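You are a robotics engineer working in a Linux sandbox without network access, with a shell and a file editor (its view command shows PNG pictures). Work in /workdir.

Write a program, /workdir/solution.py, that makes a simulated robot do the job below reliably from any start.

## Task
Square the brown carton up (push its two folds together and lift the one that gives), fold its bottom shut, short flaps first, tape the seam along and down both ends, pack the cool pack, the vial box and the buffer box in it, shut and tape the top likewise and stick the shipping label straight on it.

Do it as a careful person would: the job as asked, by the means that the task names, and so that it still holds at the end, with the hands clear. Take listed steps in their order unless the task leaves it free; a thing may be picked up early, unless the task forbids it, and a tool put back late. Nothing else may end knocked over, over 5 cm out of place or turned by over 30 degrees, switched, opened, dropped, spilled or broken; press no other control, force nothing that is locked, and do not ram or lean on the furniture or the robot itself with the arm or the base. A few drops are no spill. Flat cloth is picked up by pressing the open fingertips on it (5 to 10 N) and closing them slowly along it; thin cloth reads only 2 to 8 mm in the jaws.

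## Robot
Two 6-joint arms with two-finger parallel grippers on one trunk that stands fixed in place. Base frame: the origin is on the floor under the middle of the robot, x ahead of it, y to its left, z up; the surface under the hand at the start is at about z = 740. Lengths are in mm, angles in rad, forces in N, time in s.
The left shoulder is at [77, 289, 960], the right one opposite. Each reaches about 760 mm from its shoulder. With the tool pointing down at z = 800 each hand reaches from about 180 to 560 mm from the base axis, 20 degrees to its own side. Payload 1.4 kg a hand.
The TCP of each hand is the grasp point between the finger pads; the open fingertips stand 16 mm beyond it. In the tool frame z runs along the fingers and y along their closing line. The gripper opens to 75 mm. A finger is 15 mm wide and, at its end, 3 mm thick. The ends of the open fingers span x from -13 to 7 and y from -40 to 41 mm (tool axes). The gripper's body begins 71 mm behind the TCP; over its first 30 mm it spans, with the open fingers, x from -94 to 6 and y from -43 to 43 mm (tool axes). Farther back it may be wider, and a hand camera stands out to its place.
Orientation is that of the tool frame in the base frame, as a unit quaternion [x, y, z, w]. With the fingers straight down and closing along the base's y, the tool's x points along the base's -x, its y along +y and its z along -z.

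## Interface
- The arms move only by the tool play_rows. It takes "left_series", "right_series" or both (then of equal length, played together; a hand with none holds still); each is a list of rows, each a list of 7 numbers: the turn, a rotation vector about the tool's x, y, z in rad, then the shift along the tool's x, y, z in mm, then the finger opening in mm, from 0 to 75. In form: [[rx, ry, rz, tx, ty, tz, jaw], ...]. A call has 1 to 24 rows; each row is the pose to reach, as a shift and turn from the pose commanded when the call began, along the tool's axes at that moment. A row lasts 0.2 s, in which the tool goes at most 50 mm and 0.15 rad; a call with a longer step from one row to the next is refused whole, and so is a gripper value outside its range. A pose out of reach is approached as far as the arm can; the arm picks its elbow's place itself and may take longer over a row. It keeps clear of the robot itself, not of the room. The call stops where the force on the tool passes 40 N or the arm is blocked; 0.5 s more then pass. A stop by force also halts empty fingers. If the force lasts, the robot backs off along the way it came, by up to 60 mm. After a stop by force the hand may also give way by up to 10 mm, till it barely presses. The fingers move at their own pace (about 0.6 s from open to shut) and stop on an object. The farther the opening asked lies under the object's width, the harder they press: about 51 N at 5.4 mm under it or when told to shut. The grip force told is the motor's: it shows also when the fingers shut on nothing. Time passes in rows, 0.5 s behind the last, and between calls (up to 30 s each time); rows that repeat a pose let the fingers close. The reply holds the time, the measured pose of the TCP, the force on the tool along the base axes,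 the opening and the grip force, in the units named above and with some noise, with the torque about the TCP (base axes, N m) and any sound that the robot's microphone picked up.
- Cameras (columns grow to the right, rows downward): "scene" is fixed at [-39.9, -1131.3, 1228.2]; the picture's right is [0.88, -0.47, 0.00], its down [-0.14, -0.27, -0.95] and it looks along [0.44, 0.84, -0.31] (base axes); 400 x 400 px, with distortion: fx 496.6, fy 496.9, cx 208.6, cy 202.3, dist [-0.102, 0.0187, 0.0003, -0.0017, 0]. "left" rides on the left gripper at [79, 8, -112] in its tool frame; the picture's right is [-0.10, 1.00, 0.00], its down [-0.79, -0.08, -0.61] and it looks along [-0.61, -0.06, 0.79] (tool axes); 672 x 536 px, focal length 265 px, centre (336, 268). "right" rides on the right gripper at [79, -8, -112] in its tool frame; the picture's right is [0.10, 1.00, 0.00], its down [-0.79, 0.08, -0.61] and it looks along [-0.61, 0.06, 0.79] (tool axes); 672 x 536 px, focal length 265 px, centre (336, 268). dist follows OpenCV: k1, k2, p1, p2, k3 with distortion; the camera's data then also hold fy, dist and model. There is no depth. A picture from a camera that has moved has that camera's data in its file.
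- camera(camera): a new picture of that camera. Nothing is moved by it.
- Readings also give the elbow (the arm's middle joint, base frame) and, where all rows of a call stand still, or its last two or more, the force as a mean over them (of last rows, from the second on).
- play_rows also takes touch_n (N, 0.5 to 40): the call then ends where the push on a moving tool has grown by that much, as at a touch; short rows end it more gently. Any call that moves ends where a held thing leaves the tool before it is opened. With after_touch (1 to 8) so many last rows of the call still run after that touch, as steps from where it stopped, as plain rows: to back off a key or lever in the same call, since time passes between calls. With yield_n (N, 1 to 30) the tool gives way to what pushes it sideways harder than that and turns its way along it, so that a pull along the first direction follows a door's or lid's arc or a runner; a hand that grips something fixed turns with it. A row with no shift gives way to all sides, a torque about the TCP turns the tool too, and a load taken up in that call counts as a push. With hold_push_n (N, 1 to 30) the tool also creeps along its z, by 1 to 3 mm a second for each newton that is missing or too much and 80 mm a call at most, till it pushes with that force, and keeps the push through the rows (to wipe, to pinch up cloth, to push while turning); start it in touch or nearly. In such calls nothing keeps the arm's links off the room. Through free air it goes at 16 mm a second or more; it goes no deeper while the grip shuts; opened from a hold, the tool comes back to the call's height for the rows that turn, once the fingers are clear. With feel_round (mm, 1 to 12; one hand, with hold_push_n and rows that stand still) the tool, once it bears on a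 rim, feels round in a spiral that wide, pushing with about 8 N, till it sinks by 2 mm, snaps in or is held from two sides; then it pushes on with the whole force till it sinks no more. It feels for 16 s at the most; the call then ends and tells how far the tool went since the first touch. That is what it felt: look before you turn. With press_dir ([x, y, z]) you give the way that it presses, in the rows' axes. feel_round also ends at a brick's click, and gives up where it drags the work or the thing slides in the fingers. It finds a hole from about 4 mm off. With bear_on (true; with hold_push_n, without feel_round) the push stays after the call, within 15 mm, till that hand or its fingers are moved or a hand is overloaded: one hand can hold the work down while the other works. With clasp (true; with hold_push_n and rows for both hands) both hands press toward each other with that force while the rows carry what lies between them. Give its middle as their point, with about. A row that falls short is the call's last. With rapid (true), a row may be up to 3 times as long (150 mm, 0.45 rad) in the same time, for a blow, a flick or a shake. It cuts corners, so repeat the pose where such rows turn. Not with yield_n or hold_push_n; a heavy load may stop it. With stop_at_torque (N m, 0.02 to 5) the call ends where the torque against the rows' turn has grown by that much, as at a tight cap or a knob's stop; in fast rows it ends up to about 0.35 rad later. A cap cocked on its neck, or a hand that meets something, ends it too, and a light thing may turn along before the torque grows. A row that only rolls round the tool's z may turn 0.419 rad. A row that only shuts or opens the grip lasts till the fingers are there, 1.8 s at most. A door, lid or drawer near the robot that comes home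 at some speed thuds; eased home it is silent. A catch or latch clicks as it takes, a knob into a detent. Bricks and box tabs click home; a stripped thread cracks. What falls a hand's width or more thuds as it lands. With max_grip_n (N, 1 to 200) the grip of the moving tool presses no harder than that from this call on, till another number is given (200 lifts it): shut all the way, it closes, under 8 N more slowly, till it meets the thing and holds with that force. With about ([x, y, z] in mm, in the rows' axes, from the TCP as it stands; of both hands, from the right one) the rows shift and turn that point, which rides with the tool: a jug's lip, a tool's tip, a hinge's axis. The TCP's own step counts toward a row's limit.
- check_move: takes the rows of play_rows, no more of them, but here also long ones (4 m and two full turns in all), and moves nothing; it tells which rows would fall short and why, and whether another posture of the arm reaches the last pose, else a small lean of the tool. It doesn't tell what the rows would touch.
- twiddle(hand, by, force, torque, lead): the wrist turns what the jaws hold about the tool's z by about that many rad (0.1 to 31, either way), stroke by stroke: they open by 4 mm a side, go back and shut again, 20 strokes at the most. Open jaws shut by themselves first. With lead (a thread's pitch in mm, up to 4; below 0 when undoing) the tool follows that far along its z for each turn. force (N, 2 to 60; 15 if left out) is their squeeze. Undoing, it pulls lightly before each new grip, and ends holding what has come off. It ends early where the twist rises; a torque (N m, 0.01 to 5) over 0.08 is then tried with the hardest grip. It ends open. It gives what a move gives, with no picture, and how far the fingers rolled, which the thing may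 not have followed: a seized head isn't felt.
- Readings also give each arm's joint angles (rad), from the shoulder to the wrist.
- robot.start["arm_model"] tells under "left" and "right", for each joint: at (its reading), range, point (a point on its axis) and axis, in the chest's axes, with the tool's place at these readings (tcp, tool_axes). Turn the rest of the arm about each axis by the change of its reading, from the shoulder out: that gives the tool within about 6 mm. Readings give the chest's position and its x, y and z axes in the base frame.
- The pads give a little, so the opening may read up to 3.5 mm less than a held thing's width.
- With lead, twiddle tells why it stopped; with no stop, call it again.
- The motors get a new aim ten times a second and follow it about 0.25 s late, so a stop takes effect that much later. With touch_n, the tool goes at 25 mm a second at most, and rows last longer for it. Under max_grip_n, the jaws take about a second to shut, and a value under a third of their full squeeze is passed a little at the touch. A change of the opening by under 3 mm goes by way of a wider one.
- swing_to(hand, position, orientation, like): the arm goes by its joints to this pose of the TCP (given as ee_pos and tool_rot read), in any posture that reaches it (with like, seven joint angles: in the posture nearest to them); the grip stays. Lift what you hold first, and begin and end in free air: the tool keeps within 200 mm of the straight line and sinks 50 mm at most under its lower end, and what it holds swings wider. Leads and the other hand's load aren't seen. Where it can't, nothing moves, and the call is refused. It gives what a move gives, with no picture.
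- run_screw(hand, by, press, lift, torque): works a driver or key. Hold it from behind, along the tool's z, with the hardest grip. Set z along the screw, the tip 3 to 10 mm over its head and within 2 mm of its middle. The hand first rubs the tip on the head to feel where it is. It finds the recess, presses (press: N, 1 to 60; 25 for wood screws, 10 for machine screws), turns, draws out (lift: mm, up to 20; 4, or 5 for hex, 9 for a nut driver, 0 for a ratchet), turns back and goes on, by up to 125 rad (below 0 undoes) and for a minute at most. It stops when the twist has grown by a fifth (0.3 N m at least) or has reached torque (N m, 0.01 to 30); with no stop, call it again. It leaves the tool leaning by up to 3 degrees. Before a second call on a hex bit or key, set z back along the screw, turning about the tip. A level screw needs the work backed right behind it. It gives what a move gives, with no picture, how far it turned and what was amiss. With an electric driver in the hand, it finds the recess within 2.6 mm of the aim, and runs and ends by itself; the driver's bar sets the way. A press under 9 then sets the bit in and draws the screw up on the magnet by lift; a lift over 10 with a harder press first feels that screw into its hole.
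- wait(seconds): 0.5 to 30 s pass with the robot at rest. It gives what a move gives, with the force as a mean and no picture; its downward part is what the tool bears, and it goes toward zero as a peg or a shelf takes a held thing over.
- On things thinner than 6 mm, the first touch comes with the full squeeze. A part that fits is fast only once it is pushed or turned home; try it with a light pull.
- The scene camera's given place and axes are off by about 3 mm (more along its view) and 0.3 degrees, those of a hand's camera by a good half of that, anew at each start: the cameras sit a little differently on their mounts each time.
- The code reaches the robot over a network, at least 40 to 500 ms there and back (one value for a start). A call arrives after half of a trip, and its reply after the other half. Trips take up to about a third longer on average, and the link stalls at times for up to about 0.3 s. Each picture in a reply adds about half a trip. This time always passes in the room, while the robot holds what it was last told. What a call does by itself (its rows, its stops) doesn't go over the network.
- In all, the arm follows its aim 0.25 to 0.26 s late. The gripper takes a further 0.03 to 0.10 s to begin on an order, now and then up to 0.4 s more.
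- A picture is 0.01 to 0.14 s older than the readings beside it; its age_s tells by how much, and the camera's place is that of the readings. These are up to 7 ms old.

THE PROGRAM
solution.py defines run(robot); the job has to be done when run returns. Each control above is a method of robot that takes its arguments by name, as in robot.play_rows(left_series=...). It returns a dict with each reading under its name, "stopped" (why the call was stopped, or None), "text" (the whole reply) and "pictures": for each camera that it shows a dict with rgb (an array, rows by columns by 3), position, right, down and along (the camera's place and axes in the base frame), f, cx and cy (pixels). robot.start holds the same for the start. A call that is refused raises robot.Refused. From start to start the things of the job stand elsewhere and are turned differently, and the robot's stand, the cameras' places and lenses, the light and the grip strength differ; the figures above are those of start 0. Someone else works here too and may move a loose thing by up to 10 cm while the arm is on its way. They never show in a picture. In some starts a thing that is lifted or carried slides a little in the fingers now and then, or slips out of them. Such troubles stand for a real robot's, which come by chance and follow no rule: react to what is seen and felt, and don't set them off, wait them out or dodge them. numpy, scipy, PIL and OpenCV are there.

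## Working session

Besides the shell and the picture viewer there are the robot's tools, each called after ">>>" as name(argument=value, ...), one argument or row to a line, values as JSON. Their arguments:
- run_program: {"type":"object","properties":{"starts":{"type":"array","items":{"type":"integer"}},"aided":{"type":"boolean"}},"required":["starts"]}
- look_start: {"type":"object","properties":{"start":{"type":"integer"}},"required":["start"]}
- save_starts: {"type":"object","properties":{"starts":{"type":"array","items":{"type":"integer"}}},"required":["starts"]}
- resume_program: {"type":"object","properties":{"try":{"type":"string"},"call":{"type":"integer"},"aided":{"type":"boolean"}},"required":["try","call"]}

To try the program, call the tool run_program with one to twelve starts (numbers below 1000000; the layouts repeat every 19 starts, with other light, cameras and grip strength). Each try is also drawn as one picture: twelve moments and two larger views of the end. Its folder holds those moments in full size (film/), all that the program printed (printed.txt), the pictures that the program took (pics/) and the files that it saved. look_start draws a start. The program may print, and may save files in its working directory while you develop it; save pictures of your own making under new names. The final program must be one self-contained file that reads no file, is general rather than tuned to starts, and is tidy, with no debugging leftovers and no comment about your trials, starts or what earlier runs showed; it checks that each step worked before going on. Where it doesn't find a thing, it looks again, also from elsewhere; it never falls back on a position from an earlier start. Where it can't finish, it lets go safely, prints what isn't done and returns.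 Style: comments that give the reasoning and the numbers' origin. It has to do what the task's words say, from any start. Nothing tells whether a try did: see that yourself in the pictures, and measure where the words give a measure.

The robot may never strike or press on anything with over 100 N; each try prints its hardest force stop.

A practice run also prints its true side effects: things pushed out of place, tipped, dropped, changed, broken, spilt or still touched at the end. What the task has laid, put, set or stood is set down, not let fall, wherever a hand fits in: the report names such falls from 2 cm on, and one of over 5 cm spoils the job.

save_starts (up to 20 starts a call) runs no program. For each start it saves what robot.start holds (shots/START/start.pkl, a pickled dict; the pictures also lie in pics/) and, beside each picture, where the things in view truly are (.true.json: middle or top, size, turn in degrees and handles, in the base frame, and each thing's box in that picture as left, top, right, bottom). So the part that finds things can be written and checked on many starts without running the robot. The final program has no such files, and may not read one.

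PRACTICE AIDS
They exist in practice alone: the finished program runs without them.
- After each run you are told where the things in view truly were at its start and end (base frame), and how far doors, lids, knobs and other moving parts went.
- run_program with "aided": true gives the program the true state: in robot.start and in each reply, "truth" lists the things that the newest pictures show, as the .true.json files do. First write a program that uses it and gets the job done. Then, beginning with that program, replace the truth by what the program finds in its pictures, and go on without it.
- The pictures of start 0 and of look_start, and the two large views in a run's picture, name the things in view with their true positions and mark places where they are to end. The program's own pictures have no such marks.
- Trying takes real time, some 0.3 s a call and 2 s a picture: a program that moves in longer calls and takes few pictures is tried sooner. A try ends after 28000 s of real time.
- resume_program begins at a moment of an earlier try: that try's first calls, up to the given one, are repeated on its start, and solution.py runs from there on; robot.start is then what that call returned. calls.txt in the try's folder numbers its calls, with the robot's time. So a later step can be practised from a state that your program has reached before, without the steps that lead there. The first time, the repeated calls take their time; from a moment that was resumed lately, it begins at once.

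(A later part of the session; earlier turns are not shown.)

```bash
cd /workdir && cat src/z_job.py src/m_plan.py
```

```text
# ------------------------------------------------------------------- the job

def survey(body, plan, again):
    """Looks the table over with both hands, learns the arms' errors from that, and finds the things."""
    body.things = dict(UNSEEN)
    rest(body, body.left)
    views = []
    for arm in (body.right, body.left):
        for pose in survey_poses(body, arm):
            travel(body, {arm: pose}, OPEN)
            views.append(snap_view(body, arm))
        rest(body, arm)
    pairs = match_spots(views)
    if calibrate(body, views, pairs) < 0.2:
        raise Failed('the pictures do not agree')
    for arm in body.both:
        balance(arm, views)
    found = {name: find(name, views) for name in ('carton', Gun.name, 'label', *ITEMS)}
    calibrate(body, views, pairs, [thing for name, thing in found.items() if thing and name not in ITEMS], (3, 2, 1.5, 1, 1, 1))
    for name, thing in found.items():
        if thing is None:
            found[name] = search(body, name, vec(430, 0, TABLE), body.both)
        elif name in ITEMS:
            fit(thing, nearest(views, thing.frame.p, 5), (5, 4, 3))
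    ground = Ground(views, found.values())
    body.things = dict(found, leaflet=find_leaflet(views, pairs) or UNSEEN['leaflet'])
    return Plan(body, ground)


def square_up(body, plan, again):
    if isinstance(body.things['carton'], Flat):
        if again:
            review(body)
        make_room(body, plan)
        F = body.things['carton'].frame
        stop = push_folds_together(body, F)
        body.things['carton'] = Box(F, 'lying')
        raise_walls(body, F, 1, stop, 15)
    # A small skew goes when the carton is clasped and its flaps are shut; a greater one is bent out.
    for _ in range(3):
        box = body.things['carton']
        box, _ = measure(body, *[box.skewed(rad(skew)) for skew in (0, -25, 25, -55)])
        if abs(box.x[4]) < rad(10):
            return
        bend_again(body, box)
    raise Failed('the carton does not stay square')


def tip_till(body, plan, stance):
    for _ in range(6):
        box = body.things['carton']
        if box.stance == stance:
            return
        goal = Box(plan.places[NEXT_STANCE[box.stance]], NEXT_STANCE[box.stance])
        if min(clasp_swing(arm, box, goal)[0] for arm in body.both) < 0.08:
            goal = box.moved(plan.places[box.stance])       # first to where the wrists can make the turn
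        clasp(body, goal)
        measure(body, goal, box)
    raise Failed('the carton cannot be tipped')


def seal_bottom(body, plan, again):
    if again:
        measure(body, body.things['carton'])
    tip_till(body, plan, 'stilts')
    station_gun(body, plan)
    seal(body, plan.places['stilts'].p, packed=False)


def turn_over(body, plan, again):
    measure(body, body.things['carton'])
    tip_till(body, plan, 'upright')


def pack_items(body, plan, again):
    for name in BERTHS:
        if name in body.things:
            measure(body, body.things['carton'])
            pack(body, plan.ground, name)


def seal_top(body, plan, again):
    station_gun(body, plan)
    seal(body, plan.places['upright'].p, packed=True)


def label_carton(body, plan, again):
    frame = stuck_label(body)
    if frame is None:
        if not body.right.pinching:
            align(body, plan.places['upright'].p)
            peel(body)
        stick(body)
        frame = stuck_label(body)
    if frame:
        smooth(body, frame)
        frame = stuck_label(body)
    if frame is None or abs(wrap(frame.yaw - body.things['carton'].frame.yaw, np.pi / 2)) > rad(8):
        raise Failed('the label does not lie straight on the lid')


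def return_gun(body, plan, again):
    if body.right.pinching:
        unpeel(body)
    for _ in range(3):
        gun = refind(body, Gun.name, look_round(body, body.things[Gun.name].frame.p, 300, [body.right]), [body.right])
        if max(gun.frame.gap(plan.home or gun.frame) / vec(20, rad(10))) < 1:
            return
        carry_gun(body, plan.home)
    raise Failed('the tape gun is not back in its place')


STEPS = [('squaring the carton up', square_up), ('shutting and taping its bottom', seal_bottom),
         ('turning it over', turn_over), ('packing the three items', pack_items),
         ('shutting and taping its top', seal_top), ('sticking the label on', label_carton)]


def attempt(body, step, plan):
    """Tries a step till it has failed three times, getting the hands clear in between. A thing
    that someone has moved counts less. Returns whether it worked, and its result."""
    troubles = 0
    while troubles < 3:
        try:
            return True, step(body, plan, troubles > 0)
        except (Failed, body.robot.Refused) as why:
            print('Trouble:', why)
            troubles += 0.4 if isinstance(why, Moved) else 1
        get_clear(body)
    return False, None


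def get_clear(body):
    for _ in range(3):
        try:
            return let_go(body)
        except (Failed, body.robot.Refused) as why:
            print('Trouble in getting clear:', why)


def run(robot):
    body = Body(robot)
    left_over = [name for name, _ in STEPS]
    surveyed, plan = attempt(body, survey, None)
    if surveyed:
        for name, step in STEPS:
            if not attempt(body, step, plan)[0]:
                break
            left_over.remove(name)
        if not attempt(body, return_gun, plan)[0]:
            left_over.append('putting the tape gun back')
    get_clear(body)
    print('Not done: ' + '; '.join(left_over) if left_over else 'The carton is packed, taped and labelled.')


# ------------------------------------------------------------- making room

# Where the carton's middle is in each stance. Both arms reach all their poses best at these
# places, and still do with them shifted by up to 20 mm.
PLACES = {stance: Pose((x, y, TABLE)) for stance, (x, y) in
          {'lying': (378, -10), 'stilts': (388, 0), 'lying shut': (398, 10), 'upright': (373, 20)}.items()}


def filled(frame, half_x, half_y, heights=(5,)):
    points = np.vstack([plane(frame + up * Z, (-half_x, -half_y), (half_x + 1, half_y + 1), 18).reshape(-1, 3) for up in heights]
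                       + [Block(frame, (-half_x, -half_y, heights[0]), (half_x, half_y, heights[-1])).balls()[:, :3]])
    return np.c_[points, np.zeros(len(points))]


def low(parts):
    """Of sets of balls, those that things on the table may meet."""
    balls = np.vstack(parts)
    return balls[balls[:, 2] - balls[:, 3] < TABLE + 110]


def squaring_zone(body, F):
    """Balls that fill the room which the walls and the hands sweep in squaring up."""
    box = Box(F, 'lying')
    hands = [(stop_pose(F, 1, shift=shift), 0) for shift in ((0, 0, 0), (0, 25, 8), (0, 80, 50))]
    hands += [(poke_pose(F, (3, -285, 1)), 0), (raise_pose(F, 1, 15, 22), 50)]
    hands += [(clasp_pose(arm, box, box, 0, 25), OPEN) for arm in body.both]
    return low([placed(pose, hand_balls(jaw)) for pose, jaw in hands]
               + [filled(F @ Pose((0, -SHORT, 0)), 127, 187), filled(F @ Pose((0, -60, 0)), 127, 175, (40, 75)),
                  filled(F @ Pose((0, LEFT_FOLD, 0), rx(rad(30))) @ Pose((0, SHORT, 0)), 127, SHORT)])


def work_zone(body):
    """Likewise for the carton, the hands and the gun in tipping, turning and taping."""
    boxes = [Box(frame, stance) for stance, frame in PLACES.items()]
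    hands = [clasp_pose(arm, box, goal, share, gap) for arm in body.both for box, goal in zip(boxes, boxes[1:])
             for share, gap in ((0, 25), (0.25, 0), (0.5, 0), (0.75, 0), (1, 25))]
    return low([placed(pose, hand_balls(OPEN)) for pose in hands]
               + [placed(gun_frame(boxes[3].lid, y, z), Gun(Pose()).balls()) for y, z in ((-139, -52), (-165, -20))]
               + [filled(PLACES[stance] @ Pose(R=rz(yaw)), SHORT + BOARD, LONG + BOARD, (5, 70))
                  for stance in ('stilts', 'upright') for yaw in rad(np.arange(0, 180, 20))]
               + [filled(PLACES['lying shut'] - 40 * X, 95, LONG + BOARD, (5, 70))])


class Plan:
    """The places for the work, as near to the best ones as the feeder, the leaflet and the
    table's edge allow, and the room that it takes up."""

    def __init__(self, body, ground):
        self.ground, fixed = ground, [body.things['label'], body.things['leaflet']]

        def freedom(zone, near_side):
            return min(gap_to(fixed, zone), ground.gap(near_side[None]), 14)

        zone = work_zone(body)
        shift = max((vec(x, y, 0) for x in range(-20, 21, 5) for y in range(-20, 21, 5)), key=lambda shift: freedom(
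            zone + np.r_[shift, 0], PLACES['stilts'].p + shift - SHORT * X) - 0.2 * np.linalg.norm(shift))
        self.places = {stance: frame + shift for stance, frame in PLACES.items()}
        best = self.places['lying']
        local = placed(best.inv(), squaring_zone(body, best))

        def merit(F):
            room = min(body.right.room(raise_pose(F, 1, WALL_PEAK)), body.left.room(stop_pose(F, 1, 30, (0, 130, 140))))
            return freedom(placed(F, local), F @ (-55, 0, 0)) + 100 * min(room, 0.15) - np.dot(F.gap(best), (0.04, 12))

        F = max((Pose(best.p + (x, y, 0), rz(rad(yaw))) for x in range(-75, 16, 15) for y in range(-30, 31, 10)
                 for yaw in range(-20, 11, 5)), key=merit)
        self.places['flat'] = F @ Pose((0, -SHORT, 0))
        self.zone = np.vstack([zone + np.r_[shift, 0], placed(F, local)])
        self.carton = Box(self.places['upright'], 'upright')
        self.home = self.station = None     # of the gun
        self.parked = set()                 # the items that have been put aside


def drag_way(body, plan):
    """Stops for the flat carton's middle on the way to its place that keep it off the things
    that stay; the least gap to these; and balls that fill the room that it sweeps."""
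    start, goal = body.things['carton'].middle, plan.places['flat']
    fixed, rim = others(body, 'carton', *ITEMS), Block(Pose(), (-127, -187, 0), (127, 187, 12)).balls()
    allowed = [min(10, thing.gap(placed(start, rim)) - 1) for thing in fixed]

    def frames(way):
        return [a.toward(b, t) for a, b in zip([start] + way, way) for t in np.linspace(0, 1, int(max(a.gap(b) / vec(15, 0.08))) + 2)]

    def spare(way):
        swept = np.vstack([placed(frame, rim) for frame in frames(way)])
        return min(0, min(thing.gap(swept) - gap for thing, gap in zip(fixed, allowed)))

    ways = [[goal]] + [[Pose(start.toward(goal, share).p + (x, y, 0), start.toward(goal, turn).R), goal]
                       for x, y in sorted(itertools.product((0, -25, 25, -50), (0, 40, 80)), key=np.linalg.norm)
                       for share, turn in ((1, 0), (0.5, 0), (0, 0), (0.5, 1), (1, 0.5))]
    way = ways[0] if spare(ways[0]) == 0 else max(ways, key=spare)
    return way, spare(way), np.vstack([filled(frame, 127, 187) for frame in frames(way)[::2] + [goal]])


def at_packing(body, plan, name):
    """What will stand about when it is this item's turn to be packed."""
    return others(body, 'carton', *list(BERTHS)[:list(BERTHS).index(name) + 1]) + [plan.carton]


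def parking(body, plan, name, keep_out, margin, arm, grip):
    """A frame for an item outside some room, from which it can be packed later; or None."""
    item, things = body.things[name], others(body, name)
    ground, spots = plan.ground, plane(Pose((0, 0, TABLE)), (190, -560), (590, 560), 12).reshape(-1, 3)
    spots = spots[np.hypot(*(spots - arm_base(arm.hand))[:, :2].T) < 530]
    room = np.minimum(2 * ground.room, ground.room_among(keep_out, item.size[2] + 10))
    options = []
    for turn in map(rz, rad((0, 45, 90, 135))):
        balls = placed(Pose(R=turn), item.balls()) + np.c_[spots, np.zeros(len(spots))][:, None]
        # Between two items there has to be room for a finger as well.
        gaps = np.min([ground.gaps(balls, room)] + [thing.gaps(balls.reshape(-1, 4)).reshape(len(spots), -1) - 12 * isinstance(thing, Item)
                                                    for thing in things], axis=(0, 2))
        for spot, gap in zip(spots[gaps > margin], gaps[gaps > margin]):
            for frame in (Pose(spot, turn), Pose(spot, turn @ rz(np.pi))):
                reach = arm.room(frame @ grip + 10 * Z)
                if reach > 0.15:
                    options.append((min(gap, 22) + 30 * min(reach, 0.4) - 0.01 * np.linalg.norm(spot - item.frame.p), frame))
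    for _, frame in sorted(options, key=lambda option: -option[0]):
        if hand_gap(things, frame @ grip, item_jaw(item)) > 6 and item_grips(body, item.moved(frame), at_packing(body, plan, name)):
            return frame
    return None


def park(body, plan, name, keep_out, margin):
    """Takes an item out of some room by a margin (mm). Returns whether it did anything."""
    item = body.things[name]
    grips = item_grips(body, item, others(body, name))
    for arm, grip in grips:
        frame = parking(body, plan, name, keep_out, margin, arm, grip)
        if frame:
            if pick(body, name, arm, grip, item_jaw(item), ITEM_FORCE):
                put(body, arm, frame, item_jaw(item))
                plan.parked.add(name)
            return True
    return False


def gun_station(body, plan, gun):
    """A free place for the gun from which the right hand takes it for taping."""
    right = body.right
    things, rim = others(body, Gun.name), gun.balls()
    keep_out = np.vstack([plan.zone] + [placed(pose, hand_balls(26)) for pose in peel_poses(body.things['label'])[:4]])

    def merit(frame):
        balls, poses = placed(frame, rim), [frame @ grip for grip in (CARRY, GRIP)]
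        room = min(right.room(pose + up * Z) for pose in poses for up in (0, 70))
        if room < 0.1:
            return -1000
        gap = min(gap_to(things, balls), gun.moved(frame).gap(keep_out), plan.ground.gap(balls) + 10,
                  *(hand_gap(things, pose, GUN_JAW) for pose in poses))
        return min(gap, 25) + 60 * min(room, 0.3) - 0.02 * np.linalg.norm(frame @ Gun.HUB - (420, -410, TABLE)) - 5 * abs(frame.yaw - rad(70))

    frame = max((Pose(vec(x, y, TABLE) - rz(yaw) @ Gun.HUB * (1, 1, 0), rz(yaw)) for x in range(300, 481, 20)
                 for y in range(-560, -359, 25) for yaw in rad((55, 70, 85, 100))), key=merit)
    if merit(frame) < 0:
        raise Failed('there is no room for the tape gun')
    return frame


def station_gun(body, plan):
    """Carries the gun to its station unless it lies there. Its home is where it is first taken from."""
    if plan.station is None or max(body.things[Gun.name].frame.gap(plan.station) / vec(25, 0.2)) > 1:
        take_gun(body, CARRY)
        gun = body.right.thing
        plan.home = plan.home or gun.frame
        plan.station = gun_station(body, plan, gun)
        put(body, body.right, plan.station, GUN_JAW)


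def review(body):
    """Looks the table over and measures the loose things anew."""
    views = [view for y in (260, -40, -380) for view in look_round(body, vec(420, y, TABLE), 330, body.both)]
    for name in ('carton', Gun.name, 'label', *ITEMS):
        refind(body, name, nearest(views, body.things[name].frame.p, 4), body.both)


def packable(body, plan, name):
    item, things = body.things[name], at_packing(body, plan, name)
    return bool(item_grips(body, item, things)) or haul_way(body, plan.ground, item, things) is not None


def clear_one(body, plan, keep_out, for_packing):
    """Moves one item that lies in some room or, with for_packing, could not be packed from where
    it lies. Returns whether it did. An item with nowhere to go stays, and may get nudged."""
    names = [name for name in ITEMS if body.things[name].gap(keep_out) < 4 - 5 * (name in plan.parked)
             or for_packing and not packable(body, plan, name)]
    both = np.vstack([keep_out, plan.zone])
    return (any(park(body, plan, name, both, 6) for name in names)
            or any(haul(body, plan.ground, name) for name in names if not item_grips(body, body.things[name], others(body, name)))
            or any(park(body, plan, name, room, 1) for room in (both, keep_out) for name in names))


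def make_room(body, plan):
    """Slides the flat carton to its place and puts everything else out of the work's way."""
    reviewed = False
    for _ in range(30):
        flat = body.things['carton']
        if max(flat.middle.gap(plan.places['flat']) / vec(13, rad(6))) > 1:
            way, spare, swept = drag_way(body, plan)
            if spare < -6 and plan.station is None:
                station_gun(body, plan)
            elif not clear_one(body, plan, swept, False):
                drag(body, way[0])
                refind(body, 'carton', look_round(body, body.things['carton'].middle.p, 330, body.both), body.both)
        elif plan.station is None:
            station_gun(body, plan)
        elif not clear_one(body, plan, plan.zone, True):
            if reviewed:
                return
            review(body)
            reviewed = True
    raise Failed('the table cannot be cleared')
```

```bash
cd /workdir && cat src/g_looking.py src/h_handling.py src/k_packing.py
```

```text
# ------------------------------------------------------------- looking again

def vantage(body, arm, target, eye):
    """A free pose, well within reach, from which the camera sees the target from about there."""
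    options = []
    for back in (0, 40, 90, 150):
        place = eye + back * unit(arm_base(arm.hand) + (220, 0, 130) - eye)
        for roll in rad(np.arange(-105, 106, 15)):
            pose = aimed(arm, place, target, roll)
            q = arm.joints(pose)
            if joint_room(q) > 0.15 and q[1] > -0.6:
                options.append((min(joint_room(q), 0.5) - 0.1 * abs(roll) - back / 200, pose, q))
    for _, pose, q in sorted(options, key=lambda option: -option[0]):
        if clearance(body, arm, q, OPEN, alone=not body.arms[OTHER[arm.hand]].busy) > 20:
            return pose
    return None


def look(body, sights):
    """Pictures by the hands' cameras ({arm: (target, eye)}), as far as the arms get there."""
    poses = {arm: vantage(body, arm, vec(*target), vec(*eye)) for arm, (target, eye) in sights.items()}
    poses = {arm: pose for arm, pose in poses.items() if pose}
    together = len(poses) == 2 and arms_gap({arm: arm.reach(pose) for arm, pose in poses.items()}) > 45
    views = []
    for group in [poses] if together else [{arm: pose} for arm, pose in poses.items()]:
        travel(body, group, OPEN)
        views += [snap_view(body, arm) for arm in group]
    return views


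def look_round(body, point, distance, arms):
    """Pictures of a point from two sides, by these arms or the nearer of them."""
    views = []
    arms = [arm for arm in arms if point[1] * arm.side > -130] or arms[:1]
    for turn in (0.5, -0.4)[:3 - len(arms)]:
        ways = {arm: rz(-turn * arm.side) @ unit((arm_base(arm.hand) - point) * (1, 1, 0)) for arm in arms}
        views += look(body, {arm: (point, point + distance * unit(0.55 * way + Z)) for arm, way in ways.items()})
    return views


def find(name, views, faces=1):
    finders = {'carton': find_flat, Gun.name: find_gun, 'label': find_label}
    return finders[name](views) if name in finders else find_item(name, views, faces)


def search(body, name, near, arms, faces=1):
    """Looks for a thing round a point, and then over the whole table."""
    places = [near] + [vec(430, y, TABLE) for y in sorted((-450, -150, 150, 380), key=lambda y: abs(y - near[1]))]
    for place in places:
        views = look_round(body, place, 330, arms)
        thing = find(name, views, faces) if views else None
        if thing:
            return thing
    raise Failed(f'the {name} is not to be seen')


def refind(body, name, views, arms):
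    """Measures a thing anew in these views. If it has been moved, these arms search for it."""
    old = body.things[name]
    thing = fit(old.moved(old.frame), views)
    if thing.support < thing.enough:
        thing = search(body, name, old.frame.p, arms, 3 if name in ITEMS else 1)
    body.things[name] = thing
    return thing


def stays(body, name, *arms):
    """A last look from where the hands wait: someone may have moved the thing since it was
    measured. Its outline has to be there still, and must not fit clearly better farther off."""
    thing, views = body.things[name], [snap_view(body, arm) for arm in arms]
    near, far = (fit(thing.moved(thing.frame), views, reaches) for reaches in ((8, 6, 4, 3), (24, 16, 10, 6, 4, 3)))
    if far.support > near.support + 0.12 or near.frame.gap(thing.frame)[0] > 12:
        near = far
    return near.support > 0.8 * thing.enough and near.frame.gap(thing.frame)[0] < 12


def confirm(body, name, *arms):
    if not stays(body, name, *arms):
        raise Moved(f'the {name} is not where it was')


SHUT = (np.pi / 2,) * 4


def view_box(body, arms, second=False):
    """Pictures of the whole carton from above its ends, or else from above its near corners."""
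    box = body.things['carton']
    foot, height = box.frame.p, np.vstack(box.parts())[:, 2].max()
    x, y = (-190, 200) if second else (0, 270)
    return look(body, {arm: (foot + height / 4 * Z, foot + (x, y * arm.side, 280 + 0.42 * height)) for arm in arms})


def read_flaps(box, views):
    """Gives each upper flap the angle at which the carton's silhouette takes in the most
    cardboard and the least of anything else. One that shows nowhere keeps its angle."""
    gains = [np.where(view.hidden, 0, view.tone('card')[0] / np.float32(128) - 1)[::2, ::2] for view in views]

    def cover(view, solids):
        mask = np.zeros(gains[0].shape, np.uint8)
        for solid in solids:
            cv2.fillConvexPoly(mask, cv2.convexHull(np.int32(np.clip(view.project(solid), -9000, 9000) * 4)), 1, shift=3)
        return mask > 0

    for k in (2, 3, 0, 1):
        solids, angles = box.solids(), np.r_[box.x[5 + k], rad(np.arange(0, 91, 15))]
        left_over = [gain * ~cover(view, solids[:k + 1] + solids[k + 2:]) for view, gain in zip(views, gains)]
        flaps = [box.with_flaps(np.full(4, angle)).solids()[k + 1] for angle in angles]
        scores = [sum(gain[cover(view, [flap])].sum() for view, gain in zip(views, left_over)) for flap in flaps]
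        box.x[5 + k] = angles[np.argmax(scores - 40 * np.abs(angles - angles[0]))]


def fit_box(guess, views):
    """The outline is followed only where it is near, so the flaps are read from the areas."""
    box = fit(guess.moved(guess.frame), views)
    box.x[5:] = guess.x[5:]
    read_flaps(box, views)
    box.spread = np.r_[box.spread[:5], [0.04] * 4]
    return fit(box, views, (10, 6, 4, 3))


def search_box(body, guesses, views):
    """The carton in one of these stances: in the pictures at hand, or anywhere on the table."""
    arms = [arm for arm in body.both if not arm.busy]
    for y in (None, 200, -200):
        if y:
            views = views + look_round(body, vec(400, y, TABLE + 40), 400, arms)
        found = [box for box in (find_box(views, guess.stance, guess.x[5:]) for guess in guesses) if box]
        if found:
            return max(found, key=lambda box: box.support)
    raise Failed('the carton does not stand as it should')


def measure(body, *guesses):
    """Looks at the squared carton with the free hands and takes the guess that fits best. Where
    none does, it searches and then looks again. Returns the carton and the pictures."""
    for _ in range(3):
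        body.things['carton'], views = guesses[0], []
        for second in (False, True):
            views += view_box(body, [arm for arm in body.both if not arm.busy], second)
            box = max((fit_box(guess, views) for guess in guesses), key=lambda box: box.support)
            if box.support > 0.85 and len(views) > 1:
                break
        if box.support < Box.enough:
            guesses = [search_box(body, guesses, views)]
        elif box.frame.gap(guesses[0].frame)[0] > 70:
            guesses = [box]
        else:
            break
    else:
        raise Failed('the carton does not stand as it should')
    if abs(wrap(box.x[2])) > np.pi / 2 and not box.stance.startswith('lying'):
        box.x = box.x[[0, 1, 2, 3, 4, 6, 5, 8, 7]] + np.pi * np.eye(9)[2]     # the same, told from its other end
    box.x[2] = wrap(box.x[2])
    body.things['carton'] = box
    return box, views


# ------------------------------------------------------ picking and putting

def free_arms(body, arm):
    """This arm, and the other one unless that holds or presses on something."""
    other = body.arms[OTHER[arm.hand]]
    return [arm] + [other] * (not other.busy)


def pick(body, name, arm, grip, jaw=OPEN, force=200):
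    """Lifts a thing by a grip (the tool's pose in its frame), after a last look from above it.
    Returns False, with the hand clear, if the thing is no longer where the grip was planned."""
    planned = body.things[name]
    travel(body, {arm: arm.eased(planned.frame @ grip + 100 * Z)}, jaw)
    thing = refind(body, name, [snap_view(body, arm)], free_arms(body, arm))
    if max(thing.frame.gap(planned.frame) / vec(15, 0.2)) > 1 or thing.width != planned.width:
        return False
    pose = thing.frame @ grip
    body.move({arm: [arm.eased(pose + 50 * Z, 0.03)]}, jaws={arm: jaw})
    body.settle(arm)
    there = stays(body, name, arm)
    if there:
        body.move({arm: [pose]}, 12)
        there = arm.pose.p[2] < pose.p[2] + 14
    if there:
        body.settle(arm, tries=2)
        body.fingers(arm, 0, 5, max_grip_n=force)
    if not there or abs(arm.width - thing.width) > 6:
        body.fingers(arm, jaw, max_grip_n=200)
        body.move({arm: [arm.eased(pose + 100 * Z)]})
        return False
    # The fingers have centred the thing between them.
    grasp = arm.pose.inv() @ thing.frame
    arm.hold(body.things.pop(name), grasp + Y * (grip.inv().p[1] - grasp.p[1]))
    body.move({arm: [pose + 3 * Z, arm.eased(pose + 24 * Z, 0.03)]}, 7)
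    body.move({arm: [arm.eased(pose + 70 * Z)]}, 20)
    check_hold(arm)
    return True


def check_hold(arm):
    if arm.width < arm.thing.width - 8:
        raise Failed(f'the {arm.thing.name} has slipped out')


def put(body, arm, frame, jaw=OPEN):
    """Sets the held thing down at a frame on the table and draws the hand up."""
    pose = arm.carrying(frame)
    travel(body, {arm: arm.eased(pose + 70 * Z)})
    body.move({arm: [arm.eased(pose + 25 * Z, 0.03)]}, 20)
    body.settle(arm, within=2, tries=2)
    body.move({arm: [pose - Z]}, 6)
    check_hold(arm)
    body.things[arm.thing.name] = arm.thing.moved(frame)
    arm.hold()
    body.fingers(arm, 0, 2)     # the table takes the weight over before the fingers open
    body.fingers(arm, jaw, 4, max_grip_n=200)
    body.move({arm: [arm.eased(pose + 50 * Z, 0.03), arm.eased(pose + 100 * Z)]})


def slide_rows(poses, way, press, pull):
    """Rows that bring fingertips down on something, draw it along and come up again."""
    first, last, down = poses[0], poses[-1], -press * Z
    return ([(first + up * Z, share * down) for up, share in ((6, 0), (1, 0.2), (0, 0.6), (0, 1), (0, 1))]
            + [(pose, down + pull * way) for pose in poses[1:] + [last] * 2]
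            + [(last + up * Z, share * down) for up, share in ((0, 1), (0, 0.4), (12, 0), (30, 0))])


def slide(body, name, ways, press, pull, jaw):
    """Draws a thing along under the fingertips ({arm: poses}). They hold on card about twice as
    well as that does on the table."""
    travel(body, {arm: arm.eased(poses[0] + 60 * Z) for arm, poses in ways.items()}, jaw)
    confirm(body, name, *ways)
    body.move({arm: [poses[0] + 14 * Z] for arm, poses in ways.items()}, 15)
    body.settle(*ways)
    body.press({arm: (TIP, slide_rows(poses, unit(poses[-1].p - poses[0].p), press, pull)) for arm, poses in ways.items()})
    body.move({arm: [arm.eased(poses[-1] + 70 * Z)] for arm, poses in ways.items()})


def back_off(body, arm):
    """Lets up any pressure and draws a hand back along its fingers and up, as far as it gets."""
    for way in (-25 * arm.meant.R[:, 2] + 10 * Z, 50 * Z, 50 * Z):
        try:
            body.move({arm: [arm.eased(arm.meant + way)]}, 15)
        except Failed:
            pass


def let_go(body):
    """After a failure: gets both hands clear and empty. A thing still held goes back where it
    was taken from, and one that has slipped out is looked for."""
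    for arm in body.both:
        if clearance(body, arm, arm.goal) < 25 or arm.push.any():
            back_off(body, arm)
    for arm in body.both:
        thing = arm.thing
        if thing and arm.width > thing.width - 8:
            put(body, arm, thing.frame)
        elif thing:
            under = arm.pose @ arm.grasp
            arm.hold()
            body.things[thing.name] = thing.moved(Pose((*under.p[:2], TABLE), rz(under.yaw)))
            body.fingers(arm, OPEN, max_grip_n=200)
    rest(body, *body.both)


# ------------------------------------------------------------------- packing

# For each item, in the order of packing: its place across and along the carton and the height of
# its underside; the degrees by which the wrist leans toward the robot and outward, so that the
# hand's roots pass the flaps; and the fingertips' height over the item's underside. The cool
# pack and the vial box go side by side, and the buffer box on the vial box.
BERTHS = {'cool pack': (41, -2, 7, 21, 0, 11), 'vial box': (-29, -7, 8, -12, 4, 26), 'buffer box': (-26, -2, 47, -10, 0, 16)}
ITEM_FORCE = 25     # N: ample for these weights, and it does not crush a card box
HAUL_JAW = 22.0


def item_jaw(item):
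    return min(OPEN, item.width + 20)


def hand_gap(things, pose, jaw):
    return gap_to(things, placed(pose, hand_balls(jaw)))


def item_grips(body, item, things):
    """The upright grips across an item that are in reach and free of these things, the best first."""
    options = []
    for arm, turn in itertools.product(body.both, (0, np.pi)):
        grip = Pose((0, 0, BERTHS[item.name][5] + TIP[2]), rz(turn) @ axes(-Z, X))
        pose = item.frame @ grip
        room = min(arm.room(pose), arm.room(pose + 15 * Z))
        if room > 0.06 and min(hand_gap(things, pose + up * Z, item_jaw(item)) for up in (0, 25, 60)) > 4:
            if gap_to(things, arm_balls(arm, arm.joints(pose), item_jaw(item))[4:]) > 4:
                options.append((room, arm, grip))
    return [option[1:] for option in sorted(options, key=lambda option: -option[0])]


def others(body, *names):
    return [thing for name, thing in body.things.items() if name not in names]


def haul_poses(body, item, shift):
    """The nearer hand's poses that slide an item by a shift, with both tips on its top."""
    arm = min(body.both, key=lambda arm: np.linalg.norm(item.frame.p + shift / 2 - arm_base(arm.hand)))
    places = [item.frame.p + item.size[2] * Z + t * shift for t in np.linspace(0, 1, int(np.linalg.norm(shift) / 8) + 3)]
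    farthest = max(places, key=lambda place: np.linalg.norm(place - arm_base(arm.hand)))
    facing = rz(np.arctan2(*(farthest - arm_base(arm.hand))[1::-1])) @ leaning(0, 10)
    turn = arm.eased(Pose(farthest + 30 * Z, facing), 0.2).R
    return arm, [pointing(Pose(), place, turn, vec(-3 + 9 * min(1, 4 * abs(turn[2, 0])), 0, 16)) for place in places]


def haul_way(body, ground, item, things):
    """The shortest free shift that brings an item to where a hand can grip it, or None."""
    rim = item.balls()
    allowed = min(4, gap_to(things, placed(item.frame, rim)) - 2)
    for far, turn in itertools.product(range(30, 200, 15), rad(np.arange(0, 360, 15))):
        way = rz(turn) @ X
        frames = [item.frame + step * way for step in range(0, far + 1, 15)]
        if (ground.gap(placed(frames[-1], rim)) > 5 and gap_to(things, np.vstack([placed(frame, rim) for frame in frames])) > allowed
                and all(item_grips(body, item.moved(frame), things) for frame in frames[-2:])):
            arm, poses = haul_poses(body, item, far * way)
            if all(arm.room(pose) > 0.05 and hand_gap(things, pose, HAUL_JAW) > 4 for pose in (poses[0], poses[-1])):
                return far * way
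    return None


def haul(body, ground, name):
    """Slides an item that no hand can grip to where one can. Returns whether there was a way."""
    item = body.things[name]
    shift = haul_way(body, ground, item, others(body, name))
    if shift is None:
        return False
    arm, poses = haul_poses(body, item, shift)
    slide(body, name, {arm: poses}, 4, 2, HAUL_JAW)
    body.things[name] = item.moved(item.frame + shift)
    refind(body, name, look_round(body, item.frame.p + shift, 280, [arm]), body.both)
    return True


def lay_in(body, arm):
    """Lowers the held item into the carton, leaning the wrist as it goes down, and lets go."""
    box, item = body.things['carton'], arm.thing
    x, y, floor, tilt, lean, _ = BERTHS[item.name]
    # The camera is to stand out to the arm's own side, over the short flap.
    spin = rz(arm.side * np.pi / 2 * np.sign(arm.grasp.R[0, 0]))

    def at(share, height):
        turn = ry(-rad(tilt * share)) @ rx(-arm.side * rad(lean * share))
        edge = item.width / 2 * abs(turn[2, 0])
        return arm.eased(arm.carrying(box.frame @ Pose((x * share, y * arm.side, height + edge), turn @ spin)), 0.12)

    travel(body, {arm: at(0, 205)})
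    check_hold(arm)
    confirm(body, 'carton', arm)
    body.move({arm: [at(0, 170), at(0, 145), at(0.3, 125)]}, 20)
    body.settle(arm)
    body.move({arm: [at(0.8, floor + 55), at(1, floor + 35), at(1, floor + 8), at(1, floor)]}, 8)
    if (arm.pose.p - arm.meant.p)[2] > 11:      # it has caught on its neighbour's edge: slide it off that
        body.move({arm: [at(1, floor + 12), at(1, floor + 12) + box.frame.R @ (10 * np.sign(x), 0, 0), at(1.1, floor), at(1, floor)]}, 4)
    out = [at(1, floor + 30), at(0.7, floor + 55), at(0.2, 125)], [at(0, 150), at(0, 200)]
    check_hold(arm)
    arm.hold()
    body.fingers(arm, min(OPEN, arm.width + 7), 4, max_grip_n=200)
    body.move({arm: [arm.meant + 6 * Z]})
    if arm.width > arm.jaw + 1.5:       # it has turned and wedged itself between the fingers
        body.fingers(arm, OPEN, 4)
    body.move({arm: out[0]}, 12)
    body.move({arm: out[1]}, 25)


def seen_inside(body, name, arm):
    """Looks into the carton from above for an item's colour."""
    box = body.things['carton']
    views = look(body, {arm: (box.middle.p, box.frame @ (-15, 30 * arm.side, 370))})
    height = BERTHS[name][2] + ITEMS[name][0][2]
    area = 4 * (vote(views, ITEMS[name][2], plane(box.frame + height * Z, (-SHORT, -LONG), (SHORT, LONG))) > 0.5).sum()
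    return area > 250


def pack(body, ground, name):
    for _ in range(6):
        grips = item_grips(body, body.things[name], others(body, name))
        if not grips:
            if not haul(body, ground, name):
                break
            continue
        arm, grip = grips[0]
        rest(body, body.arms[OTHER[arm.hand]])
        if pick(body, name, arm, grip, item_jaw(body.things[name]), ITEM_FORCE):
            item = arm.thing
            lay_in(body, arm)
            if seen_inside(body, name, arm):
                return
            body.things[name] = search(body, name, item.frame.p, body.both, 3)
    raise Failed(f'the {name} cannot be taken')
```

```bash
cd /workdir && cat src/f_finding.py; sed -n 1,400p src/d_shapes.py
```

```text
# ------------------------------------------------------------ finding things

def patches(mask, points, smallest):
    """The connected patches of a mask with at least so many mm², the largest first, as xy points."""
    labels, count = ndimage.label(mask)
    cell = np.linalg.norm(points[1, 0] - points[0, 0]) ** 2
    sizes = np.bincount(labels.ravel(), minlength=count + 1)[1:] * cell
    return [points[labels == k + 1][:, :2] for k in np.argsort(-sizes) if sizes[k] >= smallest]


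def oblong(patch):
    """The frame (x along it) and the sides of the least rectangle round a patch."""
    centre, sides, angle = cv2.minAreaRect(patch.astype(np.float32))
    return Pose((*centre, TABLE), rz(rad(angle + 90 * (sides[1] > sides[0])))), sorted(sides, reverse=True)


def closed(mask, cells):
    return cv2.morphologyEx(mask.astype(np.uint8), cv2.MORPH_CLOSE, np.ones((cells, cells))) > 0


def nearest(views, point, count):
    """The views that show a point best."""
    def merit(view):
        seen = view.sample(view.rgb, plane(Pose(point), (-60, -60), (61, 61), 30))[1].mean()
        sight = view.pose.p - point
        return seen * sight[2] / np.linalg.norm(sight) ** 2
    return sorted(views, key=merit, reverse=True)[:count]


def best_fit(guesses, views, least_support, **options):
    shapes = [fit(guess, nearest(views, guess.frame.p, 5), **options) for guess in guesses]
    return max((shape for shape in shapes if shape.support >= least_support), key=lambda shape: shape.support, default=None)


def find_flat(views):
    grid = whole_table(8)
    mask = cv2.morphologyEx(np.uint8(vote(views, 'card', grid) > 0.55), cv2.MORPH_OPEN, np.ones((9, 9))) > 0
    for patch in patches(mask, grid, 30000)[:1]:
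        # Things that touch it may spoil the patch, so lay its known size over that at all angles.
        cells = patch[::7]
        def cover(yaw):
            local = cells @ rz(yaw)[:2, :2]
            middle = np.median(local, axis=0)
            return (np.abs(local - middle) < (125, 185)).all(axis=1).sum(), rz(yaw)[:2, :2] @ middle
        yaw = max(rad(np.arange(-90, 90)), key=lambda yaw: cover(yaw)[0])
        middle = Pose((*cover(yaw)[1], TABLE), rz(yaw))
        flat = best_fit([Flat(middle @ Pose((0, 75, 0)))], views, 0.35)
        if flat is None:
            return None
        # The slits between the upper flaps lie 35 mm off the middle, toward the left fold.
        middle = flat.frame @ Pose((0, -75, 12))
        def slit(frame):
            grid = plane(frame, (-120, 23), (121, 48), 1)
            shade = [view.sample(view.rgb[..., 0], grid) for view in nearest(views, frame.p, 6)]
            rows = np.vstack([light[seen.all(axis=1) & (np.abs(np.arange(-120, 121)) > 56)] for light, seen in shade]) + 1.0
            return np.mean(1 - rows[:, 8:17].min(axis=1) / np.median(rows, axis=1)) if len(rows) else 0
        middle = max((middle, middle @ Pose(R=rz(np.pi))), key=slit)
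        return fit(Flat(middle @ Pose((0, 75, 0))), nearest(views, middle.p, 8), (6, 4, 3))
    return None


def find_item(name, views, faces=1):
    """The item as it lay at first or, after a fall, on any of its three faces; or None."""
    (length, width, height), _, colour = ITEMS[name]
    grid = whole_table(height)
    mask = closed(vote(views, colour, grid) > 0.5, 5)
    best = None
    for patch in patches(mask, grid, 250 if colour == 'purple' else 900)[:2]:
        frame, _ = oblong(patch)
        # The vial box is found by its stripe, which runs along one edge.
        shifts = (-21, 21) if colour == 'purple' else (0,)
        for size in ((length, width, height), (length, height, width), (width, height, length))[:faces]:
            guesses = [Item(frame @ Pose((0, shift, 0)), name, size) for shift in shifts]
            item = best_fit(guesses, views, 0.3, reaches=(14, 10, 7, 5, 4, 3))
            if item and (best is None or item.support > best.support + 0.12):
                best = item
    return best


def find_gun(views):
    grid = whole_table(45)
    red = patches(vote(views, 'red', grid) > 0.5, grid, 900)[:4]
    guesses = []
    for hub, handle in itertools.permutations(red, 2):
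        way = hub.mean(axis=0) - handle.mean(axis=0)
        if 80 < np.linalg.norm(way) < 170 and oblong(handle)[1][0] / oblong(handle)[1][1] > oblong(hub)[1][0] / oblong(hub)[1][1]:
            turn = rz(np.arctan2(way[1], way[0]) - np.arctan2(26, 125))
            guesses.append(Gun(Pose(np.r_[hub.mean(axis=0), TABLE] - turn @ Gun.HUB, turn)))
    return best_fit(guesses, views, 0.4)


def find_label(views):
    """White paper of the label's size, with none round it."""
    grid = whole_table(Label.HEIGHT)
    paper = np.float32(vote(views, 'paper', grid))
    x, y = np.meshgrid(*[np.arange(-90, 91, 2.0)] * 2, indexing='ij')
    options = []
    for yaw in rad(np.arange(-60, 61, 5)):
        along, across = np.abs(np.cos(yaw) * x + np.sin(yaw) * y), np.abs(np.cos(yaw) * y - np.sin(yaw) * x)
        inner = (along < 57) & (across < 38)
        rim = (along < 72) & (across < 53) & ~inner
        score = cv2.filter2D(paper, -1, np.float32(inner / inner.sum() - rim / rim.sum()), borderType=cv2.BORDER_REPLICATE)
        at = np.unravel_index(score.argmax(), score.shape)
        options.append((score[at], Pose(grid[at], rz(yaw))))
    score, frame = max(options, key=lambda option: option[0])
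    return best_fit([Label(frame)], views, Label.enough, reaches=(8, 6, 4, 3, 3)) if score > 0.5 else None


def find_box(views, stance, flaps):
    """The squared carton, from the patch that all views see as cardboard a little over the table."""
    grid = whole_table(40)
    mask = cv2.morphologyEx(np.uint8(vote(views, 'card', grid) > 0.8), cv2.MORPH_OPEN, np.ones((15, 15))) > 0
    guesses = [Box(Pose((*np.median(patch, axis=0), TABLE), rz(yaw)), stance, flaps)
               for patch in patches(mask, grid, 12000)[:2] for yaw in rad(np.arange(-75, 90, 30))]
    return best_fit(guesses, views, 0.5, reaches=(40, 30, 24, 16, 10, 6, 4, 3))


def find_leaflet(views, pairs):
    """The leaning plane that holds the most of the matched spots behind the work."""
    pairs = pairs[np.abs(ray_misses(views, pairs)[0]) < 1.5]
    places, turns = np.array([view.pose.p for view in views]), np.array([view.pose.R for view in views])
    i, j = pairs[:, :2].astype(int).T
    a, b = np.einsum('nij,nj->ni', turns[i], pairs[:, 2:5]), np.einsum('nij,nj->ni', turns[j], pairs[:, 5:])
    normal = np.cross(a, b)
    square = (normal ** 2).sum(axis=1)
    spots = (places[i] + a * ((np.cross(places[j] - places[i], b) * normal).sum(axis=1) / (square + 1e-9))[:, None])[square > 0.04]
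    spots = spots[((spots > (450, -600, TABLE + 15)) & (spots < (950, 600, TABLE + 290))).all(axis=1)]
    best = 40, None
    for turn in (rz(yaw) @ ry(lean) for yaw in rad(np.arange(-40, 41)) for lean in rad(np.arange(14, 38, 2))):
        counts = np.histogram(spots @ turn[:, 0], np.arange(-300, 900, 3))[0]
        counts = counts[1:] + counts[:-1]
        best = max(best, (counts.max(), (turn, 3 * counts.argmax() - 297)), key=lambda option: option[0])
    if best[1] is None:
        return None
    turn, depth = best[1]
    local = spots @ turn
    across = np.percentile(local[np.abs(local[:, 0] - depth) < 4, 1], (1, 99))
    # It is 420 mm wide and 300 mm long up its slope, and its foot stands out by 10 mm.
    foot = turn @ (depth, across.mean(), (TABLE - turn[2, 0] * depth) / turn[2, 2])
    half = max(210, 420 - np.ptp(across) / 2 - 20)
    return Block(Pose(foot, turn), (-10, -half, -100), (150, half, 305))


class Ground:
    """Where things may be put: the table, where it is bare or only the job's things stand on it."""

    def __init__(self, views, things):
        self.grid = whole_table()
        cells = np.c_[self.grid.reshape(-1, 3), np.zeros(self.grid[..., 0].size)]
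        taken = np.min([thing.gaps(cells) for thing in things], axis=0).reshape(self.grid.shape[:2]) < 25
        bare = cv2.morphologyEx(np.uint8(vote(views, 'table', self.grid) > 0.3), cv2.MORPH_OPEN, np.ones((5, 5))) > 0
        labels, _ = ndimage.label(bare | taken)
        bare &= labels == np.bincount(labels[labels > 0]).argmax()
        table = np.zeros(bare.shape, np.uint8)
        cv2.fillConvexPoly(table, cv2.convexHull(cv2.findNonZero(np.uint8(bare))), 1)
        # Whatever else stands there shows edges from all sides, even if it has the table's colour.
        free = (table > 0) & closed(taken | bare & (vote(views, 'smooth', self.grid) > 0.12), 7)
        labels, _ = ndimage.label(~free)
        free |= (np.bincount(labels.ravel()) < 150)[labels]
        self.room = self.distances(free)

    @staticmethod
    def distances(free):
        return 2 * cv2.distanceTransform(np.pad(np.uint8(free), 1), cv2.DIST_L2, cv2.DIST_MASK_PRECISE)[1:-1, 1:-1]

    def cells(self, balls):
        return (balls[..., :2] - self.grid[0, 0, :2]) / 2

    def room_among(self, balls, height):
        """For each cell, the distance to the nearest of these balls below a height."""
        taken, over = np.zeros(self.room.shape, np.uint8), np.maximum(balls[:, 2] - TABLE - height, 0)
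        for (row, column), radius, rise in zip(np.round(self.cells(balls)).astype(int), balls[:, 3], over):
            if rise <= radius:
                cv2.circle(taken, (int(column), int(row)), int(np.sqrt(radius ** 2 - rise ** 2) / 2), 1, -1)
        return self.distances(~closed(taken, 13))

    def gaps(self, balls, room=None):
        return ndimage.map_coordinates(self.room if room is None else room, np.moveaxis(self.cells(balls), -1, 0), order=0)

    def gap(self, balls):
        return self.gaps(balls).min()


# -------------------------------------------------------------------- shapes

class Shape:
    """Convex solids of one colour whose place follows from the parameters x: x, y, yaw, the
    height over the nominal one, and any more that a kind of shape adds."""
    colour = 'card'
    enough = 0.6    # the share of its outline that has to be found
    blocks = None, []       # the bounds, and the parameters for which they were worked out

    def __init__(self, frame, *more):
        self.x = np.r_[frame.p[:2], frame.yaw, 0.0, more]
        self.spread = np.r_[30, 30, 0.3, 0.3, [0.3] * len(more)]
        self.support = 0.0      # the share of its outline that the last fit found in the pictures

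    @property
    def frame(self):
        return Pose((*self.x[:2], TABLE + self.x[3]), rz(self.x[2]))

    def parts(self):
        raise NotImplementedError

    def solids(self):
        frame = self.frame
        return [frame @ part for part in self.parts()]

    def slopes(self):
        """The derivatives of the solids' corners by each parameter."""
        here, other, slopes = np.vstack(self.solids()), copy.copy(self), []
        for step in np.eye(len(self.x)) / 1000:
            other.x = self.x + step
            slopes.append(1000 * (np.vstack(other.solids()) - here))
        return np.array(slopes)

    def bounds(self):
        """The room that it takes up, as the arguments of Blocks in its own frame."""
        points = np.vstack(self.parts())
        return [(points.min(axis=0), points.max(axis=0))]

    def gaps(self, balls):
        if not np.array_equal(self.x, self.blocks[0]):
            self.blocks = self.x.copy(), [Block(self.frame, *bound) for bound in self.bounds()]
        return np.min([block.gaps(balls) for block in self.blocks[1]], axis=0)

    def gap(self, balls):
        return self.gaps(balls).min()

    def balls(self):
        return np.vstack([Block(Pose(), *bound).balls() for bound in self.bounds()])

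    def moved(self, frame):
        other = copy.copy(self)
        other.x = np.r_[frame.p[:2], frame.yaw, frame.p[2] - TABLE, self.x[4:]]
        return other


# The carton: 220 x 150 x 101 mm inside, of 3.5 mm board. Its long flaps hinge 50.7 mm from the
# middle plane and its short ones 47 mm, so that they lie under the long ones; all are 76 mm long.
LONG, SHORT, BOARD, FLAP = 110.0, 75.0, 3.5, 75.8
LONG_HINGE, SHORT_HINGE = 50.7, 47.0
LEFT_FOLD, RIGHT_FOLD = 111.5, -261.5


class Flat(Shape):
    """The flat carton. Its frame lies under the long wall that rests on the table, with y
    toward the fold at that wall's end."""

    @property
    def middle(self):
        return self.frame @ Pose((0, -SHORT, 0))

    def parts(self):
        def panel(half, a, b):      # a, b: y and middle height of its two ends
            return np.array([(x, y, z + up) for x in (-half, half) for y, z in (a, b) for up in (-1.75, 1.75)])
        wall, long_end, short_end = LONG_HINGE, LONG_HINGE + FLAP, SHORT_HINGE + FLAP
        return [panel(wall, (LEFT_FOLD, 3.5), (-40, 10.6)), panel(wall, (-40, 10.6), (RIGHT_FOLD, 9)),
                panel(long_end, (107, 1.75), (-107, 1.75)), panel(long_end, (-43, 10.6), (-257, 10.6)),
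                panel(short_end, (107, 5.3), (-37, 10.4)), panel(short_end, (-113, 1.9), (-257, 7))]


class Box(Shape):
    """The squared carton, with y along it. More parameters: its skew, and the angles of the
    upper left, right, near and far flaps (0 upright, pi / 2 shut). It stands on its open lower
    flaps ('stilts'), on a shut end ('upright'), or lies on a long wall with the upper end
    toward the robot ('lying') or, with the far end shut, likewise ('lying shut')."""
    enough = 0.7

    def __init__(self, frame, stance, flaps=(0, 0, 0, 0)):
        super().__init__(frame, 0.0, *flaps)
        self.stance = stance
        self.spread[4:] = 0.1, 0.15, 0.15, 0.15, 0.15

    def with_flaps(self, flaps):
        box = self.moved(self.frame)
        box.x[5:] = flaps
        return box

    def skewed(self, skew):
        """The lying carton, leaning by this angle on the same lower wall."""
        box = self.moved(self.frame @ Pose((0, SHORT * (np.sin(skew) - np.sin(self.x[4])), 0)))
        box.x[4] = skew
        return box

    @property
    def middle(self):
        height = {'stilts': LONG_HINGE + FLAP, 'upright': LONG_HINGE + 1.5}.get(self.stance, SHORT * np.cos(self.x[4]) + BOARD)
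        return self.frame + height * Z

    @property
    def lid(self):
        """The middle of the upper end, on the face of its shut flaps."""
        return self.middle + (LONG_HINGE + 3) * Z

    def parts(self):
        u, v = SHORT + BOARD, LONG + BOARD
        parts = [corners((-u, -v, -LONG_HINGE), (u, v, LONG_HINGE - 1))]
        ends = [(1, self.x[5:])] + [(-1, np.zeros(4))] * (self.stance in ('stilts', 'lying'))
        for up, angles in ends:
            for (out, reach, half, hinge), angle in zip(
                    ((Y, LONG, SHORT - 3, SHORT_HINGE), (-Y, LONG, SHORT - 3, SHORT_HINGE),
                     (-X, SHORT, LONG - 3, LONG_HINGE), (X, SHORT, LONG - 3, LONG_HINGE)), angles):
                along, face = up * np.cos(angle) * Z - np.sin(angle) * out, np.cos(angle) * out + up * np.sin(angle) * Z
                basis = np.array([along, face, cross(out, Z)])
                parts.append(reach * out + up * hinge * Z + corners((0, 0, -half), (FLAP, BOARD, half)) @ basis)
        shear = np.array([[np.cos(self.x[4]), 0, 0], [np.sin(self.x[4]), 1, 0], [0, 0, 1]])
        turn = ry(-np.pi / 2) if self.stance.startswith('lying') else np.eye(3)
        return [part @ (turn @ shear).T + (self.middle.p - self.frame.p) for part in parts]


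# Length, width and height as they lie at first; the colour of the outline and the one to search for.
ITEMS = {'cool pack': ((113, 55, 24), 'blue', 'blue'), 'vial box': ((105, 52, 40), 'white', 'purple'),
         'buffer box': ((85, 46, 36), 'yellow or dark', 'yellow')}


class Item(Shape):
    enough, weight, balance = 0.4, 1.0, np.zeros(3)

    def __init__(self, frame, name, size=None):
        super().__init__(frame)
        self.name, self.size, self.colour = name, vec(*(size or ITEMS[name][0])), ITEMS[name][1]
        self.width = self.size[1]

    def parts(self):
        return [corners(self.size * (-0.5, -0.5, 0), self.size * (0.5, 0.5, 1))]

    def bounds(self):
        # The cool pack's cap stands out of one of its ends by 9 mm.
        size = self.size + 18 * (self.size == 113)
        return [(size * (-0.5, -0.5, 0), size * (0.5, 0.5, 1))]


def drum(centre, radius, low, high):
    turn = np.arange(20) * np.pi / 10
    return np.array([(centre[0] + radius * np.cos(a), centre[1] + radius * np.sin(a), z) for a in turn for z in (low, high)])


class Gun(Shape):
    """The red hub and handle of the tape gun as it lies on its side, with x from handle to roller."""
    colour = 'red'
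    name, width = 'tape gun', 22.0
    HUB, ROLLER = vec(37, 8, 54), vec(143, -52, 29)
    weight, balance = 6.0, vec(15, -5, 25)      # N, from the arm's sag under it; and where that acts

    def parts(self):
        return [drum(self.HUB, 37, 53, 54), corners((-152, -27, 13), (-24, -9, 45))]

    def bounds(self):
        return [((37, 8, 0), (37, 8, 58), 55), ((-152, -28, 0), (-24, -7, 45)), ((-45, -25, 0), (0, 25, 5)),
                ((80, -45, 0), (115, 0, 54)), ((115, -64, 0), (155, -28, 54))]


class Label(Shape):
    """The label on its feeder; x runs along it from the end that stands free."""
    colour = 'paper'
    HEIGHT = 75.0

    def parts(self):
        return [corners((-57, -38, self.HEIGHT - 0.1), (57, 38, self.HEIGHT))]

    def bounds(self):
        return [((-34, -60, 0), (86, 60, self.HEIGHT)), ((-57, -38, self.HEIGHT - 3), (0, 38, self.HEIGHT))]


def outline(view, solids):
    """Points on the solids' common outline, each as a blend of two corners, with its outward normal."""
    cover, found, first = np.zeros((HIGH, WIDE), np.uint8), [], 0
    for solid in solids:
        pixels, near = np.clip(view.project(solid), -9000, 9000), view.depth(solid) < 20
        hull = cv2.convexHull(pixels.astype(np.float32), returnPoints=False).ravel()
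        cv2.fillConvexPoly(cover, np.round(pixels[hull] * 8).astype(np.int32), 1, shift=3)
        for a, b in zip(hull, np.roll(hull, -1)):
            count = min(int(np.linalg.norm(pixels[b] - pixels[a]) / 5 + 0.5), 60)
            if count and not (near[a] or near[b]):
                normal = unit(pixels[b] - pixels[a])[::-1] * (1, -1)
                found += [(first + a, first + b, (k + 0.5) / count, *normal) for k in range(count)]
        first += len(solid)
    found = np.reshape(found, (-1, 5))
    blend = np.zeros((len(found), first))
    blend[np.arange(len(found)), found[:, 0].astype(int)] = 1 - found[:, 2]
    blend[np.arange(len(found)), found[:, 1].astype(int)] = found[:, 2]
    pixels, normals = view.project(blend @ np.vstack(solids)), found[:, 3:]
    keep = ((pixels > 4) & (pixels < (WIDE - 5, HIGH - 5))).all(axis=1)
    for out, blocked in ((2.5, cover > 0), (0, view.hidden)):
        column, row = np.round(pixels[keep] + out * normals[keep]).astype(int).T
        keep[keep] = ~blocked[row, column]
    return blend[keep], pixels[keep], normals[keep]


def outline_misses(view, shape, slopes, reach):
    """How far (pixels) the shape's outline lies beyond the colour's edge, where one is within
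    reach; the derivatives of that by the parameters and by the view's turn and shift; and the
    number of outline points in sight."""
    solids = shape.solids()
    blend, pixels, normals = outline(view, solids)
    if not len(pixels):
        return np.zeros(0), np.zeros((0, len(shape.x))), np.zeros((0, 6)), 0
    steps = np.arange(-int(2 * reach) - 5, int(2 * reach) + 6) / 2
    lines = (pixels[:, None] + normals[:, None] * steps[:, None]).astype(np.float32)
    sure, contrast, hidden = (cv2.remap(image, lines, None, cv2.INTER_LINEAR, borderMode=cv2.BORDER_REPLICATE).astype(float)
                              for image in (*view.tone(shape.colour), view.hidden.view(np.uint8)))
    fall = np.maximum(contrast[:, 3:-7] - contrast[:, 7:-3], 0)
    real = (sure[:, :-10] - sure[:, 10:] > 115) & (hidden[:, :-10] + hidden[:, 10:] == 0)
    fall = fall * real
    best = (fall * np.exp(-(steps[5:-5] / reach) ** 2)).argmax(axis=1)
    around = fall * (np.abs(np.arange(fall.shape[1]) - best[:, None]) <= 3)
    around = np.maximum(around - 0.5 * around.max(axis=1, keepdims=True), 0)
    found = around.sum(axis=1) > 0
    miss = -(around[found] @ steps[5:-5]) / around[found].sum(axis=1)

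    points, normals = blend[found] @ np.vstack(solids), normals[found]
    local = (points - view.pose.p) @ view.pose.R
    by_point = np.c_[normals, -(normals * local[:, :2]).sum(axis=1) / local[:, 2]] @ view.pose.R.T * view.f / local[:, 2:]
    by_shape = (by_point * (blend[found] @ slopes)).sum(axis=2).T
    by_view = np.c_[np.cross(by_point, points - view.pose.p) / 1000, -by_point]
    return miss, by_shape, by_view, len(pixels)


def fit(shape, views, reaches=(24, 16, 10, 6, 4, 3, 3)):
    """Moves the shape onto its outline in the views, and notes how much of that it finds. Each
    view may be off by a little of its own: 2 mrad and 0.7 mm."""
    first, count = shape.x.copy(), len(shape.x)
    for reach in reaches:
        normal, gradient = np.diag(shape.spread ** -2.0), (shape.x - first) / shape.spread ** 2
        good, total, by_corner = 0, 0, shape.slopes()
        for view in views:
            miss, by_shape, by_view, seen = outline_misses(view, shape, by_corner, reach)
            weight = 0.5 / (1 + (2.5 * miss / reach) ** 2) / max(1, reach / 4)
            slopes = np.c_[by_shape, by_view]
            both, pull = slopes.T @ (slopes * weight[:, None]), slopes.T @ (weight * miss)
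            share = np.linalg.solve(both[count:, count:] + np.diag([1 / 4] * 3 + [2] * 3), both[count:, :count]).T
            normal += both[:count, :count] - share @ both[count:, :count]
            gradient += pull[:count] - share @ pull[count:]
            good, total = good + (np.abs(miss) < 2.5).sum(), total + seen
        shape.x -= np.linalg.solve(normal, gradient)
    shape.support = good / max(total, 25)
    return shape
```

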